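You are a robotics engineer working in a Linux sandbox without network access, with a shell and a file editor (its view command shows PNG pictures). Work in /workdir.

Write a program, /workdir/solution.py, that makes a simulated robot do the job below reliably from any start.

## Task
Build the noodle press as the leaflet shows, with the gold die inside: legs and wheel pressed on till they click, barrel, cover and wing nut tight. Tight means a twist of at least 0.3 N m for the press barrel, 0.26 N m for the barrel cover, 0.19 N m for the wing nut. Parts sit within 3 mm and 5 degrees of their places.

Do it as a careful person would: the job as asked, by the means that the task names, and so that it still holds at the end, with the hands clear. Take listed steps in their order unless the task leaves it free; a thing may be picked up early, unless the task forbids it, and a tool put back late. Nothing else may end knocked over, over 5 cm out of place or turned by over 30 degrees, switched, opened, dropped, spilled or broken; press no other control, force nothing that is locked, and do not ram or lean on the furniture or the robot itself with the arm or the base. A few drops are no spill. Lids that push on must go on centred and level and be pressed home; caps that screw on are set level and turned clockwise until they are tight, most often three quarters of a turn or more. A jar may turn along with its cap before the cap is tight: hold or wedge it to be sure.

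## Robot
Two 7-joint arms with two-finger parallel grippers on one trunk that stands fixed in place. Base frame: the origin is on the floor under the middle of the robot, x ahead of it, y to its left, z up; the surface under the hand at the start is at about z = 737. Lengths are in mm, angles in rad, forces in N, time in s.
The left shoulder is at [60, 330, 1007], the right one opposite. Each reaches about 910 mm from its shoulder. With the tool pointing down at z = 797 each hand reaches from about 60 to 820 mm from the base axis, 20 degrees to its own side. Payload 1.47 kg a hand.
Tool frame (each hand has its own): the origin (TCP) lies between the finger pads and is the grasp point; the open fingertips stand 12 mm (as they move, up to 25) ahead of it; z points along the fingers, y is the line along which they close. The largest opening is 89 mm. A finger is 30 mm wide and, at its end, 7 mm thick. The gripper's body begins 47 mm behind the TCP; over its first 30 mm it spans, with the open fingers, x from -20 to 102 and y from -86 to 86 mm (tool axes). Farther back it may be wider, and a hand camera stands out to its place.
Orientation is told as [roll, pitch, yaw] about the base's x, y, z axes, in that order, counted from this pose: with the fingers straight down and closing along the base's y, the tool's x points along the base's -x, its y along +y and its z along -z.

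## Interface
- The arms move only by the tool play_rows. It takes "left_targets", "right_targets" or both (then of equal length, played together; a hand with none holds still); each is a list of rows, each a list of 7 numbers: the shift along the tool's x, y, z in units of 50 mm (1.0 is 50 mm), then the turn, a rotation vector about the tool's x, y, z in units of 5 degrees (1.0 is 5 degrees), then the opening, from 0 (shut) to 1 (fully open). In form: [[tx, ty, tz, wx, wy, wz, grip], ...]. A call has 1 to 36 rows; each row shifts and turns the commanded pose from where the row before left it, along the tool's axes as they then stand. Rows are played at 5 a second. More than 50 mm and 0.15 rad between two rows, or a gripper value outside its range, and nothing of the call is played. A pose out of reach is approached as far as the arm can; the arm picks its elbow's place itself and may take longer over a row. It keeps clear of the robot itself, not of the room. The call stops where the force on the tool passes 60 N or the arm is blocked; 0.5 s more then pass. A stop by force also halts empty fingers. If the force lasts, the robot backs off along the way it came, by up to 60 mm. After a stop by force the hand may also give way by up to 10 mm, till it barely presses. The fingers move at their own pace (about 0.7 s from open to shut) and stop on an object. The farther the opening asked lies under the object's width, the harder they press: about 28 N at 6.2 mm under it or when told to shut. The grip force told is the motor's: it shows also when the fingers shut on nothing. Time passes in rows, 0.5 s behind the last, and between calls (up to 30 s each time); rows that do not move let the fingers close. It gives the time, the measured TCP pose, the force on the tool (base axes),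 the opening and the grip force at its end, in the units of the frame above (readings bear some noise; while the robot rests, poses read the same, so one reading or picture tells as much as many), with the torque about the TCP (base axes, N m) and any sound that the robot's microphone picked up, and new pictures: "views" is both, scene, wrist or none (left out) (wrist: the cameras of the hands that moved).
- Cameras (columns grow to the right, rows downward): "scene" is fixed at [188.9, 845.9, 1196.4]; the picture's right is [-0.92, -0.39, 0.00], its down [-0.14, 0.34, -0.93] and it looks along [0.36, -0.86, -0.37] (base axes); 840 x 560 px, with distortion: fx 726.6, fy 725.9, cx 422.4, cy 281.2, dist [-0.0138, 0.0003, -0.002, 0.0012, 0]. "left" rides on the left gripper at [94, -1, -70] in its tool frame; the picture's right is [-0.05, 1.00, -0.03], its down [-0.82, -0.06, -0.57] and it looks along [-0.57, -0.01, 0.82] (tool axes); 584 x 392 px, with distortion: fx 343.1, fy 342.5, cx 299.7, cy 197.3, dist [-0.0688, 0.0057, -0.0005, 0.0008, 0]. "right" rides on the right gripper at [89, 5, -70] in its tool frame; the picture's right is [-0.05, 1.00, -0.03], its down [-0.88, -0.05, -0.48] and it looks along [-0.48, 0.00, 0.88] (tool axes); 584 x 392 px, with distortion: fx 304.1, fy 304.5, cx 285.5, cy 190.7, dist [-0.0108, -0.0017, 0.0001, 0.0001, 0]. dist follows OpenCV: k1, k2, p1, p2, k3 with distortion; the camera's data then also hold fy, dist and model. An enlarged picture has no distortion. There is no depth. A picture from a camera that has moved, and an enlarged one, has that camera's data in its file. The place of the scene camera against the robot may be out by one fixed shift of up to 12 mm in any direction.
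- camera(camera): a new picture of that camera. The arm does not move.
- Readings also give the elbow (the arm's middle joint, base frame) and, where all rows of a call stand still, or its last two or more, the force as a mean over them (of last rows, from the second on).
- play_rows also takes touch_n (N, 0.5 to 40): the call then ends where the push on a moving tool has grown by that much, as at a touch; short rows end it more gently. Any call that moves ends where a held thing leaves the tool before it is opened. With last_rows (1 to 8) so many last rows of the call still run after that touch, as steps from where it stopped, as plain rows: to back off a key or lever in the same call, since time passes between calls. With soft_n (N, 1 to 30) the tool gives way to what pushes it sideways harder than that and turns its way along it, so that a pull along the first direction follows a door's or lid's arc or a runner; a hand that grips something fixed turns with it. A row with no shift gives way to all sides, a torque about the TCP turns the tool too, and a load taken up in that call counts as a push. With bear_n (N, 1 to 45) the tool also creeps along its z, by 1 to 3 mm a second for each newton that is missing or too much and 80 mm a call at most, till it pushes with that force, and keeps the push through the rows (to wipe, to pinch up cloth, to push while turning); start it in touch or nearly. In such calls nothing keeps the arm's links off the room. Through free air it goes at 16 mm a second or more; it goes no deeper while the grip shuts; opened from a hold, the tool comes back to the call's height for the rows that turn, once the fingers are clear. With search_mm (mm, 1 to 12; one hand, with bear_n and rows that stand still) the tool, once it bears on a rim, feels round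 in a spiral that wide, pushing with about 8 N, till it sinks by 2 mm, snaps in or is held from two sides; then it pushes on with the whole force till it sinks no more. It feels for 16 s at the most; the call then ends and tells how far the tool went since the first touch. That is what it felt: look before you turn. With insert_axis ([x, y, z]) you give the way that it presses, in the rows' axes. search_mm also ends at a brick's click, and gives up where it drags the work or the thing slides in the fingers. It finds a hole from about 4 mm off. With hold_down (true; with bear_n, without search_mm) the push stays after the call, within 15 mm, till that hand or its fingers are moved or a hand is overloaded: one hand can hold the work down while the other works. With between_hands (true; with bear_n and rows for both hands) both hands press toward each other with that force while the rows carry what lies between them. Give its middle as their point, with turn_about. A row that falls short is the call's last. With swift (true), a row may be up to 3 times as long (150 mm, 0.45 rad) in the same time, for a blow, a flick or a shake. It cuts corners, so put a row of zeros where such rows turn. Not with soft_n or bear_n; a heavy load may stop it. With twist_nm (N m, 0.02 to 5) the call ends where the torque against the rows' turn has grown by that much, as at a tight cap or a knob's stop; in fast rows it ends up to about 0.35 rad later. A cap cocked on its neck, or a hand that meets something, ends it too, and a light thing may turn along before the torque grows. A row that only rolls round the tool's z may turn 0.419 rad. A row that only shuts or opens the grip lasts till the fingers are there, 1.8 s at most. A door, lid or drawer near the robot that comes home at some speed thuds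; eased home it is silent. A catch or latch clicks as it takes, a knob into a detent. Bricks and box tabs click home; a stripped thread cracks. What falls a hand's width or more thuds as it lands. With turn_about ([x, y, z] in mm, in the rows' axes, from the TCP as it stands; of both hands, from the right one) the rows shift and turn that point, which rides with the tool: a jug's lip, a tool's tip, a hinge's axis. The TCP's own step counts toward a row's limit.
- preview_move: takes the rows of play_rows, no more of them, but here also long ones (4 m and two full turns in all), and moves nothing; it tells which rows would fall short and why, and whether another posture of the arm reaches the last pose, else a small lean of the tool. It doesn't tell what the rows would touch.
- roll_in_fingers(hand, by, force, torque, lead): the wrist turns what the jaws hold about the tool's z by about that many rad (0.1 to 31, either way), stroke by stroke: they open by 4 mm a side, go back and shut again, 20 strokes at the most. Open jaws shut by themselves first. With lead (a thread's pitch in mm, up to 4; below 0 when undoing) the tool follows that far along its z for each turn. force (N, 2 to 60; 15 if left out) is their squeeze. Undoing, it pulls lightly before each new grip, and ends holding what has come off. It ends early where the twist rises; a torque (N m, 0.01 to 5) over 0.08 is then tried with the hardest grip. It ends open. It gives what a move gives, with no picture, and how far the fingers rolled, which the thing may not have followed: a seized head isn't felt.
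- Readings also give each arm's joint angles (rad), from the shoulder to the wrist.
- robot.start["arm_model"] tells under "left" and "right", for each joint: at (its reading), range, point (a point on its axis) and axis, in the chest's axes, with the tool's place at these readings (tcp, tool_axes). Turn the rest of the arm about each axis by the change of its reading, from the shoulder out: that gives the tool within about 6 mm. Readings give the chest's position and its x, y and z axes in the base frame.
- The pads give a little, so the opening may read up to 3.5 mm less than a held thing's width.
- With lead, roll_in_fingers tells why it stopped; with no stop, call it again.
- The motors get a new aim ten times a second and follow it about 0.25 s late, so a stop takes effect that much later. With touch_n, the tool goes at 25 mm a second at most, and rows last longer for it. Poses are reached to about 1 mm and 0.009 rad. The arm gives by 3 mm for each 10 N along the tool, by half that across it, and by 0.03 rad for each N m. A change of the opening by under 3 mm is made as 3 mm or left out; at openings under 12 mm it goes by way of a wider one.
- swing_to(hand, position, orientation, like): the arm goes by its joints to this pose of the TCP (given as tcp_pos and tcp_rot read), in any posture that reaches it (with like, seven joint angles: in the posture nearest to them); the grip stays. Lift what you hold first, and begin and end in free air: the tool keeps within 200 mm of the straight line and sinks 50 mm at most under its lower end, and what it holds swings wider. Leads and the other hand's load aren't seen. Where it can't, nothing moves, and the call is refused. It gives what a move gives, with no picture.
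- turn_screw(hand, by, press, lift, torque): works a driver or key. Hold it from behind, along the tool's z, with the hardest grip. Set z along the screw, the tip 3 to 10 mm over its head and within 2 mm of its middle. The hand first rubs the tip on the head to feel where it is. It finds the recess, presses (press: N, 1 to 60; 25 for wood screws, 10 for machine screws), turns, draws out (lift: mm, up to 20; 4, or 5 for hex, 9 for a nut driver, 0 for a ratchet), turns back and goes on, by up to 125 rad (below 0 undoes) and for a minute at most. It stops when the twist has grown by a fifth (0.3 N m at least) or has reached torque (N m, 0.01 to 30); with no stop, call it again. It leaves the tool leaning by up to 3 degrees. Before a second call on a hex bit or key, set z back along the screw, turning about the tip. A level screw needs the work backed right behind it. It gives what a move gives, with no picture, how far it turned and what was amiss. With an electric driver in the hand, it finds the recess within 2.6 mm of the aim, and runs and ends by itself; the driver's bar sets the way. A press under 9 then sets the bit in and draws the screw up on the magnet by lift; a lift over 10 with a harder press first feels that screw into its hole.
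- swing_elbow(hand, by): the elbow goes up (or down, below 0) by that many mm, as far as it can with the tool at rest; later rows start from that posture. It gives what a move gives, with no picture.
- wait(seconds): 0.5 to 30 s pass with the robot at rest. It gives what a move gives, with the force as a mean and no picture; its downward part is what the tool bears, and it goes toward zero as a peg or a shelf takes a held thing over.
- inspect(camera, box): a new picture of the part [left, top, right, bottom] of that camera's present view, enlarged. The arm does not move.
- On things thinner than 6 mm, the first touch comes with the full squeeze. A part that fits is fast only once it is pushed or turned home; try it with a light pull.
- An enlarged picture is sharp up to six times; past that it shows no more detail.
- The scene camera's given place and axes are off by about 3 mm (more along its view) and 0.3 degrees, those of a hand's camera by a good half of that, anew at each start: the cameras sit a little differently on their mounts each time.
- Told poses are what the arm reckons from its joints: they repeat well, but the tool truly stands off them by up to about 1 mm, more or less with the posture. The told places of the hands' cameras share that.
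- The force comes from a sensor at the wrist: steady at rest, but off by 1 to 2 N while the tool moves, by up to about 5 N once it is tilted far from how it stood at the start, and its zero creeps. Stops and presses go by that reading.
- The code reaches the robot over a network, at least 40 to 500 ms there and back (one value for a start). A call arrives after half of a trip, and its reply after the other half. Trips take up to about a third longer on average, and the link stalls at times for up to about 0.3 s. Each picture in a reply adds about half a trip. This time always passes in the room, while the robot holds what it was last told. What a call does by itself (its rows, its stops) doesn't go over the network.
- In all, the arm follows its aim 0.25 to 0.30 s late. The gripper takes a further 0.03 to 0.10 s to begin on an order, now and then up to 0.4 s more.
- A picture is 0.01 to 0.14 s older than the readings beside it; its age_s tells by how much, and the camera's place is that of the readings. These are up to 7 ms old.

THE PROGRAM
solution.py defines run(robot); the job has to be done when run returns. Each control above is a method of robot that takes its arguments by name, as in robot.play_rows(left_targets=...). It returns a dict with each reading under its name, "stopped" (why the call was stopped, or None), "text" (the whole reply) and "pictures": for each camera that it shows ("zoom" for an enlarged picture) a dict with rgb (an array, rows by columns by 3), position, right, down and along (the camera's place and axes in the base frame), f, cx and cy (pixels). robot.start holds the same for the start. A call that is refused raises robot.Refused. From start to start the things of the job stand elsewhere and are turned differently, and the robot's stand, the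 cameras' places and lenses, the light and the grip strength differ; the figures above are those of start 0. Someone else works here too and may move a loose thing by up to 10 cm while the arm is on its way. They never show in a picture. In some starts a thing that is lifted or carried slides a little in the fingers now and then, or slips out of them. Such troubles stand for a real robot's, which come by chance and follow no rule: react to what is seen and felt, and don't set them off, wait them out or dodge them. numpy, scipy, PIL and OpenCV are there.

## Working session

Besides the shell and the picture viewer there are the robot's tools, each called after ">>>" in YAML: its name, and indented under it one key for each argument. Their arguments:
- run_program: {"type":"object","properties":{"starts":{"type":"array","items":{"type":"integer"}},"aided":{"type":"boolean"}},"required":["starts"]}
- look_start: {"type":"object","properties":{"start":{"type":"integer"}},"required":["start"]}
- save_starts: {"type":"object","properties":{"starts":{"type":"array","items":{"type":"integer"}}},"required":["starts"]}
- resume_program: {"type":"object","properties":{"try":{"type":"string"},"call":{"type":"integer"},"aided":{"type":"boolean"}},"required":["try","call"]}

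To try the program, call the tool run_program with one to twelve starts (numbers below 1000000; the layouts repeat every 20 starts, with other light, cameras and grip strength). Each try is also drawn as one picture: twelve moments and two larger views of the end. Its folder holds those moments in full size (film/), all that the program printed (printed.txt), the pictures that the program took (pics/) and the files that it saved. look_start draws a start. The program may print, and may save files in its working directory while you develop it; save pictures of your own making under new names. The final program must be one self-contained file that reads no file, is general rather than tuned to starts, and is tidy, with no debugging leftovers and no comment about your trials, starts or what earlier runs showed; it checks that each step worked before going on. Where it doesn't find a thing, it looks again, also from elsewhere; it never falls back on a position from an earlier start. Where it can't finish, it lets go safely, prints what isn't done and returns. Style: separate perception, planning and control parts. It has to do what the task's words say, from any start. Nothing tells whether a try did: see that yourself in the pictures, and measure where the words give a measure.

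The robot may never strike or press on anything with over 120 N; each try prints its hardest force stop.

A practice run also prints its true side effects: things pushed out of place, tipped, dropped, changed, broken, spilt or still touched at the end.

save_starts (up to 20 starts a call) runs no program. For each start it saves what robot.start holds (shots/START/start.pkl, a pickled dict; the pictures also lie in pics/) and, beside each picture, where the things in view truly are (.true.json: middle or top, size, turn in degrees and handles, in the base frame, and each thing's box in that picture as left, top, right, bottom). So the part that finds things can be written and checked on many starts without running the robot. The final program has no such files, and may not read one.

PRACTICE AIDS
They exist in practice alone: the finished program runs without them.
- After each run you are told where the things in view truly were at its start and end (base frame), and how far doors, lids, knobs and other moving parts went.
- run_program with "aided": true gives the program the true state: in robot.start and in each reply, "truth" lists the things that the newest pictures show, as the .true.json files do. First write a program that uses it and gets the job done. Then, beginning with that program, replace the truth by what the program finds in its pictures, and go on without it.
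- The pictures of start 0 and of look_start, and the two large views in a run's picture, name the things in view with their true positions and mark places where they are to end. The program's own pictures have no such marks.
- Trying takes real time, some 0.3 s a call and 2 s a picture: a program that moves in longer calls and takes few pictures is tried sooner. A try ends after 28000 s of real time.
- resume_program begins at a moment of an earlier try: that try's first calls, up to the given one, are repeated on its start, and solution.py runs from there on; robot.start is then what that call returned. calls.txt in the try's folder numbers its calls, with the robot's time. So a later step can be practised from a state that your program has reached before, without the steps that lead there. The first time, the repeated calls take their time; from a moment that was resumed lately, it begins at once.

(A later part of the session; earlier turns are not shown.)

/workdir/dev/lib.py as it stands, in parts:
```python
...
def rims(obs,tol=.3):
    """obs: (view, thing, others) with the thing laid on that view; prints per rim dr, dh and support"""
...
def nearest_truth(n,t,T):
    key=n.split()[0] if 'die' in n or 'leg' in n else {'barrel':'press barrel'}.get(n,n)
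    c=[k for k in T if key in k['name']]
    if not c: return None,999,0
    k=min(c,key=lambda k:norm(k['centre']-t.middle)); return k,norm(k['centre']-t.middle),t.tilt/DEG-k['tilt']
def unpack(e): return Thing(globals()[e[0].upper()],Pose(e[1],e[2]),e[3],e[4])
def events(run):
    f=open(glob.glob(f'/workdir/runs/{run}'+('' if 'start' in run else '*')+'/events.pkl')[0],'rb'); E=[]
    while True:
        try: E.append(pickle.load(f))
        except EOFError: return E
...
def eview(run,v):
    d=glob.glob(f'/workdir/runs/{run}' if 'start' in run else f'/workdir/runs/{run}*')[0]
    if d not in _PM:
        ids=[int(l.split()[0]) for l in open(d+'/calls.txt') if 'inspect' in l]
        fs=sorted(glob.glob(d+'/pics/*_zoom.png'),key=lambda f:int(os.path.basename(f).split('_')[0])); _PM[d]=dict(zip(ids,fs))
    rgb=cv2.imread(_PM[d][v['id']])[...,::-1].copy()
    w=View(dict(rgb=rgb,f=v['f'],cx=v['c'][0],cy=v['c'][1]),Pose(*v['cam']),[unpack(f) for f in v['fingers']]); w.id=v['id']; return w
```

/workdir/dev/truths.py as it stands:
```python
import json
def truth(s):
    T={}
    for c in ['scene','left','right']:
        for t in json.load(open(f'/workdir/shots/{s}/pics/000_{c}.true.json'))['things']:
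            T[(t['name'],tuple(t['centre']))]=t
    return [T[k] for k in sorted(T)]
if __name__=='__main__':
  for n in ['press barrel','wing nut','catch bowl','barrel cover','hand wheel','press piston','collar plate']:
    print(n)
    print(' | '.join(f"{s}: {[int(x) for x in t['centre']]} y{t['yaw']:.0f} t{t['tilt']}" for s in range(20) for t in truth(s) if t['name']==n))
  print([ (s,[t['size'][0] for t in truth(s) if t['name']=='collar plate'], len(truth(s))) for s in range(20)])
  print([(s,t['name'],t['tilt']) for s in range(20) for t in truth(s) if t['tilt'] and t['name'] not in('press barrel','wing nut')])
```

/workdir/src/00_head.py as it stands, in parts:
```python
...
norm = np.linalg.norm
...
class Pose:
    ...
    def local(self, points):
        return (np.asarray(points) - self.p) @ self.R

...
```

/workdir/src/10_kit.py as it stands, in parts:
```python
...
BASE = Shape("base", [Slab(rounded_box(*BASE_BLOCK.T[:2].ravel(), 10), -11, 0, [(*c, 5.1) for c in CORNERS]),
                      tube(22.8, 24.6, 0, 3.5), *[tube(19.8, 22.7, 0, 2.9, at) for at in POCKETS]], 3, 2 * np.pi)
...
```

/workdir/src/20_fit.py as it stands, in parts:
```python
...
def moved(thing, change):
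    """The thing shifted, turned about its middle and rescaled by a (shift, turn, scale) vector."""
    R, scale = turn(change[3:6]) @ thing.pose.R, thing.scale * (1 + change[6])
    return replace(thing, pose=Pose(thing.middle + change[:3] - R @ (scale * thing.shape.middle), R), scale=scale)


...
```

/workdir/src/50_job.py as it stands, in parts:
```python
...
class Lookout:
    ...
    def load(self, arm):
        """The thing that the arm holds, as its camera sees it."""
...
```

View /workdir/pics/a.png

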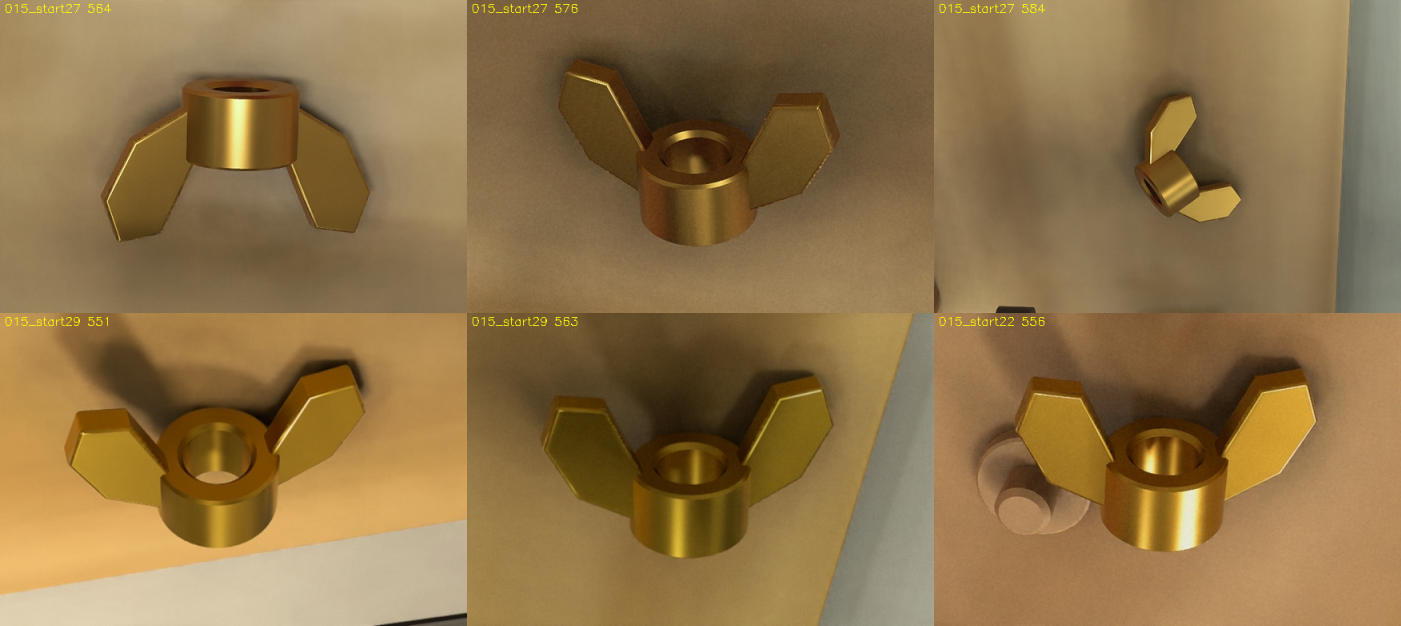

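```bash
cd /workdir; grep '==' runs/015_start31/log.txt | awk '{print $2,$3,$(NF-4),$(NF-2)}' | tr '\n' ';'; echo; grep -n -m2 'head pan' runs/015_start31/log.txt | cut -c1-260; grep -c 'head pan' runs/015_*/log.txt; for s in 22 27 29 31; do grep -E '^ (plan|gauge)' runs/015_start$s/log.txt | awk '{ if($1=="gauge") printf "%s ",$0; else printf "%s%s/%s/%s ",substr($2,1,1),$4,$6,$10}'; echo; grep -E 'search_mm' runs/015_start$s/log.txt | cut -c1-80; grep -E 'inserted' runs/015_start$s/log.txt | sed 's/ inserted True off//' | tr -d '\n'; echo; done; python -c "
import pickle;print(pickle.load(open('/workdir/dev/scales.pkl','rb')))"; cat runs/015_*/log.txt | grep -o -E "\{.*\}" | sed -E 's/"(right|left) joints allow[^]]*\],? ?//; s/.head pan[^]]*\]//; s/[0-9.-]+/N/g' | cut -c1-200 | sort | uniq -c | sort -rn | head -20
```

```text
black die 58 86.1;white die 82 133.7;bowl mount 103 175.6;leg 1 126 221.2;leg 2 155 281.3;leg 3 187 346.8;leg 4 211 401.4;collar plate 243 467.4;gold die 268 516.8;sealing ring 293 572.5;barrel mount 318 614.5;
1:  . 3 5.3 swin r 1 [309.8 -430.0 1086.9] [-0.002 0.000 -3.140] F [0.5 0.5 -0.2] T [-0.06 0.07 0.00] w 88.9 0.0 q [-0.4 -0.7 0.0 2.3 0.0 1.6 -0.4] {'head pan, tilt': [-0.089, 0.93]}
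2:  . 4 7.4 swin l 1 [364.0 150.5 1031.7] [0.004 0.292 0.541] F [0.4 -0.1 0.1] T [0.02 0.06 -0.01] w 88.9 0.1 q [0.4 -0.3 -0.0 2.1 0.2 1.5 -2.3] {'head pan, tilt': [-0.089, 0.93]}
runs/015_start22/log.txt:0
runs/015_start27/log.txt:0
runs/015_start29/log.txt:0
runs/015_start31/log.txt:246
 gauge [519.6 -50.9 772.0] 1.1682 l6.6/8/0.5 l4.2/-0/2.0 l0.7/0/9.0 r0.9/-0/20.0 r0.8/0/14.0 r1.4/-0/20.0 r1.0/0/20.0 l1.7/0/3.5 l4.9/-0/0.5 l2.3/-0/5.5 r1.1/0/5.5 r1.4/-0/3.5 r3.4/0/2.0 r3.6/-0/3.5 r3.1/0/3.5 l18.1/90/5.5 
 [-0.2 -0.3 0.8] [0.1 0.0 1.1] [0.2 -0.0 0.8] [0.1 -0.0 0.4] [0.2 -0.3 -0.2] [0.0 -0.1 -0.4] [0.4 -0.1 0.0] [-0.1 -0.0 0.5] [-0.2 0.3 0.8] [0.7 -0.6 1.4] [-0.1 -0.0 1.5] [0.5 -0.5 -0.5] [0.1 -0.0 -0.5] [-0.2 -0.3 -0.7] [0.2 0.3 2.4] [0.4 0.8 0.4]
 gauge [537.5 18.2 763.2] 1.1656 l6.3/8/0.5 l4.3/0/2.0 l1.2/0/9.0 r0.9/0/14.0 r0.9/-0/20.0 r1.0/0/14.0 r0.9/0/20.0 l2.1/0/3.5 l4.9/-0/0.5 l2.7/-8/5.5 r0.8/-0/5.5 r1.3/-0/3.5 r2.7/-0/2.0 r2.9/-0/3.5 r2.6/-0/3.5 l20.7/-70/3.5 r11.6/90/5.5 N// 
  . 552 974.5 play r 8 bear_n=6 search_mm=2.5 insert_axis=[-0.0 0.0 1.0] [537.6 
 [0.2 -0.2 1.3] [-0.2 -0.4 0.9] [0.1 -0.5 0.9] [-0.5 -0.0 -0.4] [-0.0 -0.1 -0.2] [-0.0 -0.4 -0.2] [-0.0 0.3 -0.4] [-0.1 0.3 0.7] [0.8 -0.1 0.2] [0.4 -0.0 0.8] [-0.1 -0.2 0.9] [0.4 0.5 -0.6] [-0.3 0.4 1.4] [2.1 1.2 -0.7] [-0.9 0.3 0.5]
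 gauge [550.4 -189.6 755.3] 1.1938 r6.8/-8/0.5 r7.8/-8/0.5 r1.2/0/9.0 r1.9/-0/14.0 r1.4/0/14.0 r1.9/0/14.0 r1.5/-0/14.0 r1.7/-0/3.5 r8.6/-8/0.5 r1.2/0/5.5 r0.9/-0/9.0 r1.4/0/2.0 r3.5/0/0.5 r2.6/0/3.5 r2.7/0/3.5 r20.4/70/3.5 l11.0/90/5.5 
 [0.4 0.4 1.0] [1.0 0.4 0.5] [0.0 -0.1 1.4] [0.1 0.1 -0.8] [-0.3 -0.2 -0.5] [-0.1 -0.4 -0.1] [0.0 0.2 -0.7] [0.0 -0.2 0.4] [0.6 0.7 0.3] [-0.0 0.7 1.1] [0.5 -0.1 -0.6] [0.6 0.7 0.8] [0.5 -0.0 0.7] [2.7 0.4 -0.1] [-0.0 0.0 1.4] [-0.1 -0.1 -0.5]
 gauge [554.3 -56.0 754.8] 1.1264 r6.7/-8/0.5 l4.3/0/2.0 l1.4/-0/9.0 r0.9/0/20.0 r1.2/-0/20.0 r1.3/-0/20.0 r1.4/0/20.0 l1.9/-0/3.5 l7.9/8/0.5 l2.9/-8/5.5 l8.1/-70/9.0 l8.2/-70/4.6 l8.3/-70/4.6 
  . 234 452.5 play r 8 bear_n=6 search_mm=2.5 insert_axis=[0.0 -0.0 1.0] [505.9 
 [0.4 0.2 1.1] [0.4 -0.0 0.9] [-0.0 0.2 0.8] [0.3 0.2 -2.0] [1.6 1.7 -8.1] [0.2 -0.1 -0.8] [0.8 0.1 -6.3] [0.5 -0.5 0.4] [0.0 0.0 -0.1] [-0.2 -0.5 0.8]
[1.14817444 1.11802581 1.1775822  1.16795405 1.17107719 1.17020941
 1.11257139 1.17181899 1.11257139 1.2        1.18       1.12944143
 1.18       1.14869774 1.12217773 1.16795405 1.19       1.17020941
 1.11997052 1.16060307]
   1415 {}
     51 {'stopped': "stopped in row N (right hand): the force on the tool changed by as much as was asked; the commanded pose now lies on the row's line, as far along as the tool got", 'stopped in row N (righ
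     18 {'stopped': "stopped in row N (left hand): the force on the tool changed by as much as was asked; the commanded pose now lies on the row's line, as far along as the tool got", 'stopped in row N (left 
     13 {'stopped': "stopped in row N (right hand): the force on the tool changed by as much as was asked; the commanded pose now lies on the row's line, as far along as the tool got", 'heard': 'snap', 'stopp
     12 {'stopped': "stopped in row N (right hand): the force on the tool changed by as much as was asked; the commanded pose now lies on the row's line, as far along as the tool got", , 'stopped in row N (ri
      7 {'stopped': "stopped in row N (left hand): the force on the tool changed by as much as was asked; the commanded pose now lies on the row's line, as far along as the tool got", , 'stopped in row N (lef
      5 {'stopped': 'stopped in row N (right hand): the torque grew by the amount asked; the commanded pose is now the measured one', 'stopped in row N (right hand)': 'the torque grew by the amount asked; the
      3 {, 'heard': 'snap'}
      2 {'stopped': 'stopped in row N (left hand): the torque grew by the amount asked; the commanded pose is now the measured one', 'stopped in row N (left hand)': 'the torque grew by the amount asked; the c
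      2 {'heard': 'snap'}
      1 {'the right tool went since the first touch': [N, N, N]}
      1 {'stopped': 'stopped in row N (right hand): it sank and bears again, or is held from two sides; the commanded pose is now the measured one', 'the right tool went since the first touch': [N, N, N], , '
      1 {'stopped': "stopped in row N (right hand): the force on the tool changed by as much as was asked; the commanded pose now lies on the row's line, as far along as the tool got", , 'heard': 'snap', 'sto
```

View /workdir/runs/015_start29/film.png

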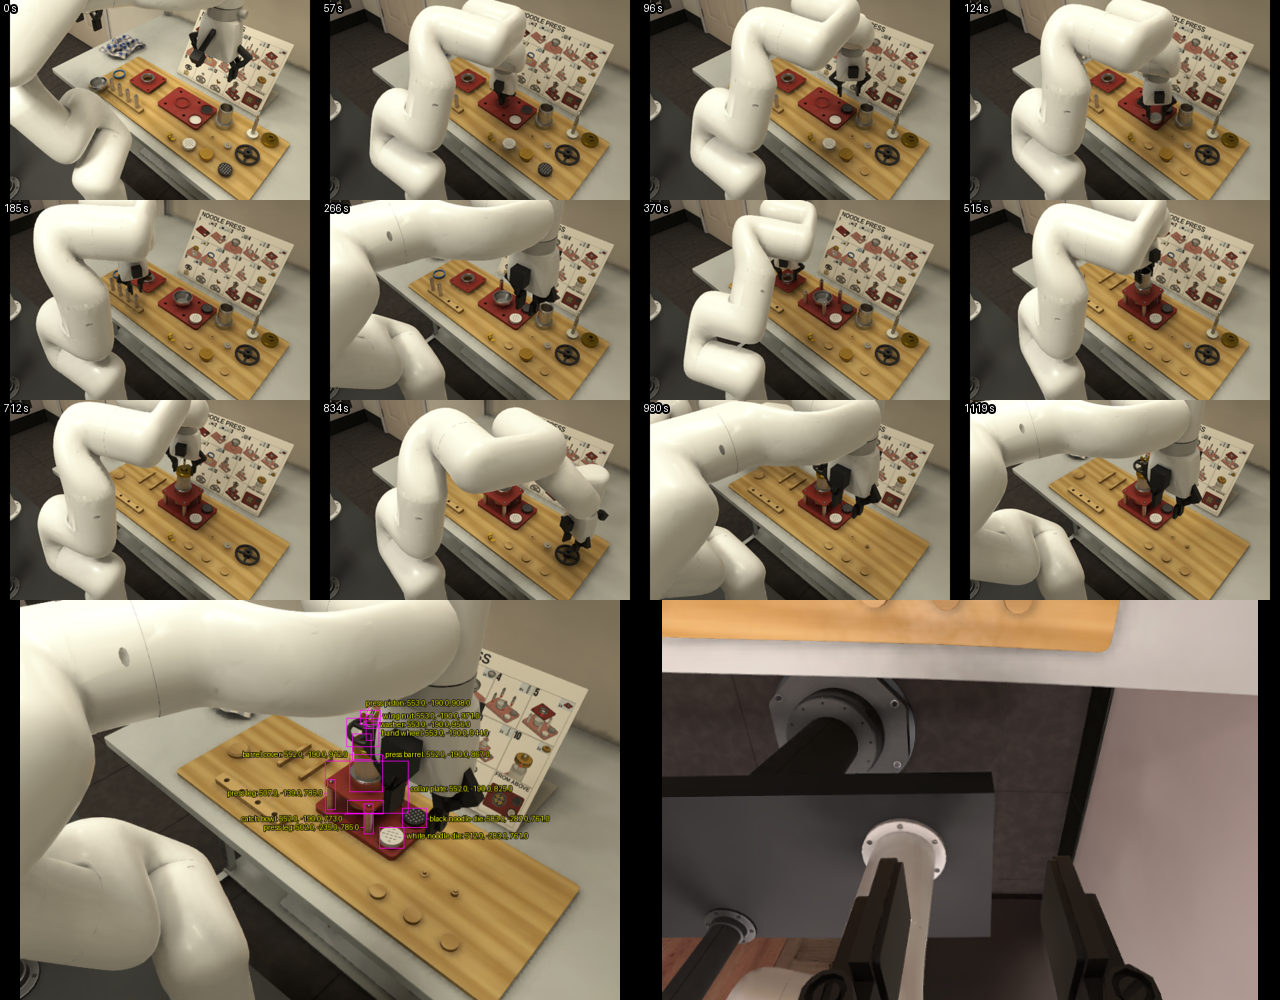

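```bash
cd /workdir; export OMP_NUM_THREADS=1 OPENBLAS_NUM_THREADS=1; cat > dev/a.py <<'E'
from lib import *
SC=pickle.load(open('dev/scales.pkl','rb')); R={}; O={}
for run in ['014_start9','015_start22','015_start27','015_start29','015_start31']:
    s=SC[int(run.split('start')[1])%20]
    for e in events(run):
        if e['kind']!='track' or e['thing'][4]<.5 or np.ndim(e['thing'][3]): continue
        t=unpack(e['thing']); eye=e['views'][0]['cam'][0]; k=s/t.scale-1; t2=moved(t,np.r_[k*(t.middle-eye),0,0,0,k])
        O.setdefault(t.shape.name,[]).append((run,e))
        if t.shape is BASE:
            R.setdefault('base',[]).append((k*100,0,0,t.score)); continue
        q,d,_=nearest_truth(e['name'],t2,e['truth'])
        if d<6: R.setdefault(t.shape.name,[]).append((100*(t2.middle-q['centre'])[2]/(eye-t2.middle)[2],(t2.middle-q['centre'])[2],norm((t2.middle-q['centre'])[:2]),t.score))
for n,r in R.items(): print(n,len(r),np.mean(r,0),np.std(r,0))
for n in ['leg','barrel','piston','cover','nut','washer','plate']:
    print(n); obs=[(eview(run,e['views'][0]),unpack(e['thing']),[unpack(o) for o in e['others']]) for run,e in O[n][::max(1,len(O[n])//14)]]
    rims(obs)
E
python dev/a.py
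```

```text
base 85 [0.55 0.   0.   0.72] [0.18 0.   0.   0.06]
die 55 [0.04 0.1  1.06 0.89] [0.59 0.7  0.57 0.03]
bowl 15 [0.09 0.14 1.02 0.87] [0.59 0.72 0.54 0.02]
leg 60 [0.07 0.3  1.14 0.84] [0.94 1.03 0.74 0.04]
plate 41 [-0.25 -0.35  1.32  0.74] [0.5  0.72 0.8  0.04]
ring 10 [-0.51 -0.81  1.3   0.84] [1.06 1.66 0.61 0.07]
barrel 33 [-0.14 -0.65  1.6   0.77] [1.77 0.61 0.65 0.08]
piston 21 [-0.02 -0.1   1.22  0.74] [0.46 0.7  0.62 0.06]
cover 21 [-0.61 -0.83  1.39  0.78] [0.44 0.58 0.5  0.05]
wheel 19 [-0.63 -0.9   1.31  0.83] [0.48 0.7  0.54 0.02]
washer 9 [-0.93 -1.07  1.68  0.86] [0.48 0.45 0.45 0.02]
nut 13 [-1.45 -1.76  1.76  0.79] [0.85 0.84 0.62 0.05]
leg
0,4.55,1.0 -0.00 -0.03 s0.81 n8; 0,6.55,8.9 +0.02 +0.10 s0.93 n19; 0,6.55,58.5 -0.01 -0.05 s0.90 n32; 0,2.95,58.5 -0.05 -0.04 s0.79 n9; 0,2.95,65.7 +0.01 +0.08 s0.83 n14; 0,1.9,66.9 +0.02 +0.02 s0.83 n14; 0,6.55,side34 +0.02 +0.00 s0.89 n85; 0,2.95,side62 +0.02 +0.00 s0.91 n13; 
barrel
0,27.4,0.0 -0.02 -0.01 s0.71 n36; 0,27.4,18.85 +0.04 -0.02 s0.79 n49; 0,26.95,19.95 -0.03 +0.01 s0.81 n48; 0,21.25,19.95 -0.05 +0.14 s0.76 n22; 0,21.25,72.3 -0.00 -0.03 s0.81 n45; 0,20.55,73.0 -0.03 +0.04 s0.89 n44; 0,18.6,73.0 +0.09 +0.04 s0.86 n38; 0,17.7,72.1 +0.01 -0.13 s0.81 n36; 0,27.4,side9 +0.02 +0.00 s0.71 n18; 0,21.25,side46 +0.02 +0.00 s0.83 n45; 
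piston
0,17.0,0.0 -0.04 +0.20 s0.84 n10; 0,17.0,11.0 +0.01 -0.22 s0.82 n29; 0,16.4,11.65 +0.14 +0.08 s0.65 n27; 0,5.3,74.9 -0.14 -0.12 s0.62 n14; 0,3.3,74.9 +0.00 -0.12 s0.63 n6; 0,3.3,106.9 -0.04 -0.17 s0.45 n10; 0,2.55,107.9 -0.04 -0.02 s0.84 n11; 0,17.0,side6 +0.01 +0.00 s0.90 n5; 0,5.3,side43 +0.00 +0.00 s0.89 n54; 0,3.3,side91 +0.01 +0.00 s0.88 n40; 
cover
0,24.6,0.0 -0.10 +0.20 s0.58 n35; 0,24.6,12.7 +0.03 -0.07 s0.92 n77; 0,24.0,13.4 -0.00 +0.01 s0.89 n83; 0,10.05,13.4 -0.07 +0.14 s0.65 n18; 0,10.05,21.25 -0.03 +0.13 s0.80 n29; 0,9.45,21.85 +0.17 -0.19 s0.62 n28; 0,6.1,21.85 +0.09 -0.07 s0.88 n16; 0,5.6,21.25 +0.02 -0.11 s0.79 n11; 0,24.6,side6 +0.01 +0.00 s0.89 n15; 0,10.05,side17 -0.05 +0.00 s0.91 n8; 
nut
0,6.7,0.0 -0.09 +0.08 s0.78 n27; 0,6.7,8.6 -0.05 -0.15 s0.72 n39; 0,4.15,8.6 +0.04 -0.05 s0.83 n28; 0,6.7,side4 -0.01 +0.00 s0.94 n7; 1,edge30,-1.65 +0.04 +0.12 s0.88 n8; 1,edge64,-1.65 +0.07 +0.15 s0.86 n9; 1,edge108,-1.65 +0.09 -0.00 s0.84 n9; 1,edge-171,-1.65 -0.02 +0.09 s0.85 n9; 1,edge-114,-1.65 -0.02 +0.11 s0.88 n21; 1,edge108,1.65 +0.09 -0.01 s0.82 n11; 1,edge-171,1.65 -0.03 -0.15 s0.74 n9; 1,edge-114,1.65 -0.01 -0.04 s0.89 n21; 1,edge30,1.65 -0.03 -0.13 s0.84 n8; 1,edge64,1.65 -0.00 -0.08 s0.90 n9; 
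washer
0,3.7,0.0 -0.00 +0.52 s0.32 n9; 0,10.0,0.0 -0.02 +0.23 s0.86 n25; 0,10.0,2.3 +0.01 -0.09 s0.94 n67; 0,9.7,2.6 +0.01 +0.02 s0.94 n72; 0,4.2,2.6 +0.09 +0.03 s0.90 n28; 0,3.7,2.1 +0.04 -0.06 s0.86 n23; 
plate
0,edge90,0.0 +0.04 +0.05 s0.76 n25; 0,hole4,0.0 +0.04 -0.10 s0.78 n11; 0,hole17,0.0 +0.04 +0.00 s0.85 n27; 0,corner,4.5 +0.02 +0.11 s0.75 n14; 0,edge180,4.5 -0.04 +0.05 s0.91 n30; 0,edge-90,4.5 +0.10 -0.06 s0.94 n26; 0,edge0,4.5 -0.05 +0.09 s0.84 n29; 0,edge90,4.5 +0.02 +0.03 s0.69 n32; 0,hole4,4.5 +0.05 +0.04 s0.80 n74; 0,hole17,4.5 +0.06 +0.05 s0.85 n28; 1,16.6,4.5 +0.07 +0.04 s0.85 n9; 1,24.2,4.5 -0.01 +0.09 s0.64 n22; 1,24.2,16.2 -0.07 -0.28 s0.71 n34; 1,23.7,17.0 -0.17 -0.08 s0.58 n40; 1,20.4,17.0 +0.03 -0.20 s0.77 n29; 1,19.6,16.2 +0.01 -0.07 s0.73 n26; 1,19.6,13.2 +0.09 +0.03 s0.53 n12; 1,16.6,13.2 +0.02 -0.23 s0.83 n18; 1,24.2,side10 +0.01 +0.00 s0.57 n7; 0,edge0,0.0 +0.01 -0.27 s0.71 n9; 
```

```bash
cd /workdir; cat > dev/a.py <<'E'
from lib import *
SC=pickle.load(open('dev/scales.pkl','rb')); T=pickle.load(open('dev/truths.pkl','rb')); B=pickle.load(open('dev/bases.pkl','rb'))
for s in range(20):
    k=SC[s]; g=lambda n:[t for t in T[s] if n in t['name']][0]
    board=np.median([g('piston')['centre'][2]-53.95*k,g('wheel')['centre'][2]-9.1*k,g('cover')['centre'][2]-10.9*k]); P=Pose(B[s][0],B[s][1])
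    f=lambda n:'%s %s dz %.1f t%d y%d'%(n,np.round(P.local(g(n)['centre'])[:2]/k),g(n)['centre'][2]-board,g(n)['tilt'],g(n)['yaw'])
    print(s,'%.3f'%k,'board-base %.1f'%(board-B[s][0][2]),f('nut'),g('nut')['foot_top_z'],'|',f('press barrel'),'|',[ (t['name'],t['tilt']) for t in T[s] if t['tilt']>2 and 'nut' not in t['name'] and 'press barrel' not in t['name']])
E
python dev/a.py
```

```text
0 1.148 board-base -13.0 nut [159. -57.] dz 7.4 t90 y-171 [741.0, 767.0] | press barrel [  22. -157.] dz 24.4 t106 y121 | []
1 1.118 board-base -13.8 nut [150. -19.] dz 7.3 t90 y14 [740.0, 755.0] | press barrel [178.  44.] dz 40.3 t0 y-124 | [('catch bowl', 13), ('barrel cover', 12)]
2 1.178 board-base -11.1 nut [169. -51.] dz 7.7 t90 y15 [759.0, 774.0] | press barrel [169.  38.] dz 43.7 t0 y-10 | []
3 1.168 board-base -15.5 nut [  -4. -154.] dz 7.7 t90 y171 [759.0, 775.0] | press barrel [161.  24.] dz 42.7 t0 y82 | []
4 1.171 board-base -13.1 nut [  93. -178.] dz -3.3 t119 y-57 [726.0, 749.0] | press barrel [ -26. -113.] dz 29.7 t97 y-1 | []
5 1.170 board-base -11.7 nut [  47. -168.] dz -1.4 t88 y8 [728.0, 756.0] | press barrel [183.  53.] dz 43.6 t0 y-132 | []
6 1.113 board-base -13.2 nut [140.  -9.] dz 7.1 t90 y-68 [753.0, 778.0] | press barrel [147.  40.] dz 41.1 t0 y-15 | [('catch bowl', 22)]
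7 1.172 board-base -14.1 nut [ -29. -124.] dz 7.7 t90 y-80 [749.0, 765.0] | press barrel [174.  52.] dz 42.7 t0 y-15 | []
8 1.113 board-base -11.2 nut [160. -18.] dz 7.1 t90 y129 [743.0, 758.0] | press barrel [181.  36.] dz 41.1 t0 y-56 | [('catch bowl', 13)]
9 1.200 board-base -12.6 nut [  66. -126.] dz 7.9 t90 y65 [741.0, 757.0] | press barrel [148.  28.] dz 43.9 t0 y130 | []
10 1.180 board-base -13.0 nut [ -12. -144.] dz 7.7 t90 y98 [745.0, 761.0] | press barrel [166.  24.] dz 42.7 t0 y120 | []
11 1.129 board-base -12.2 nut [  32. -180.] dz 0.3 t0 y-132 [732.0, 752.0] | press barrel [159.  31.] dz 28.3 t97 y168 | [('catch bowl', 14)]
12 1.180 board-base -10.4 nut [  51. -149.] dz 7.7 t90 y97 [759.0, 775.0] | press barrel [152.  58.] dz 29.7 t97 y174 | []
13 1.149 board-base -13.2 nut [  75. -155.] dz 7.5 t90 y-74 [755.0, 770.0] | press barrel [165.  19.] dz 29.5 t97 y69 | []
14 1.122 board-base -12.7 nut [183. -37.] dz 8.2 t90 y27 [740.0, 755.0] | press barrel [167.  67.] dz 28.2 t97 y166 | [('barrel cover', 15)]
15 1.168 board-base -10.7 nut [ 132. -162.] dz 0.7 t70 y88 [744.0, 766.0] | press barrel [173.  23.] dz 42.7 t0 y-85 | []
16 1.190 board-base -9.0 nut [  76. -128.] dz 7.8 t90 y176 [750.0, 766.0] | press barrel [166.  45.] dz 29.8 t97 y-95 | []
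17 1.170 board-base -9.0 nut [63. 86.] dz 7.8 t90 y-108 [741.0, 757.0] | press barrel [  34. -147.] dz 24.8 t90 y39 | []
18 1.120 board-base -10.0 nut [151. -41.] dz 13.2 t0 y-92 [748.0, 768.0] | press barrel [172.  17.] dz 29.2 t97 y-164 | []
19 1.161 board-base -13.3 nut [  27. -157.] dz 7.6 t90 y15 [742.0, 758.0] | press barrel [150.  61.] dz 29.6 t97 y-2 | []
```

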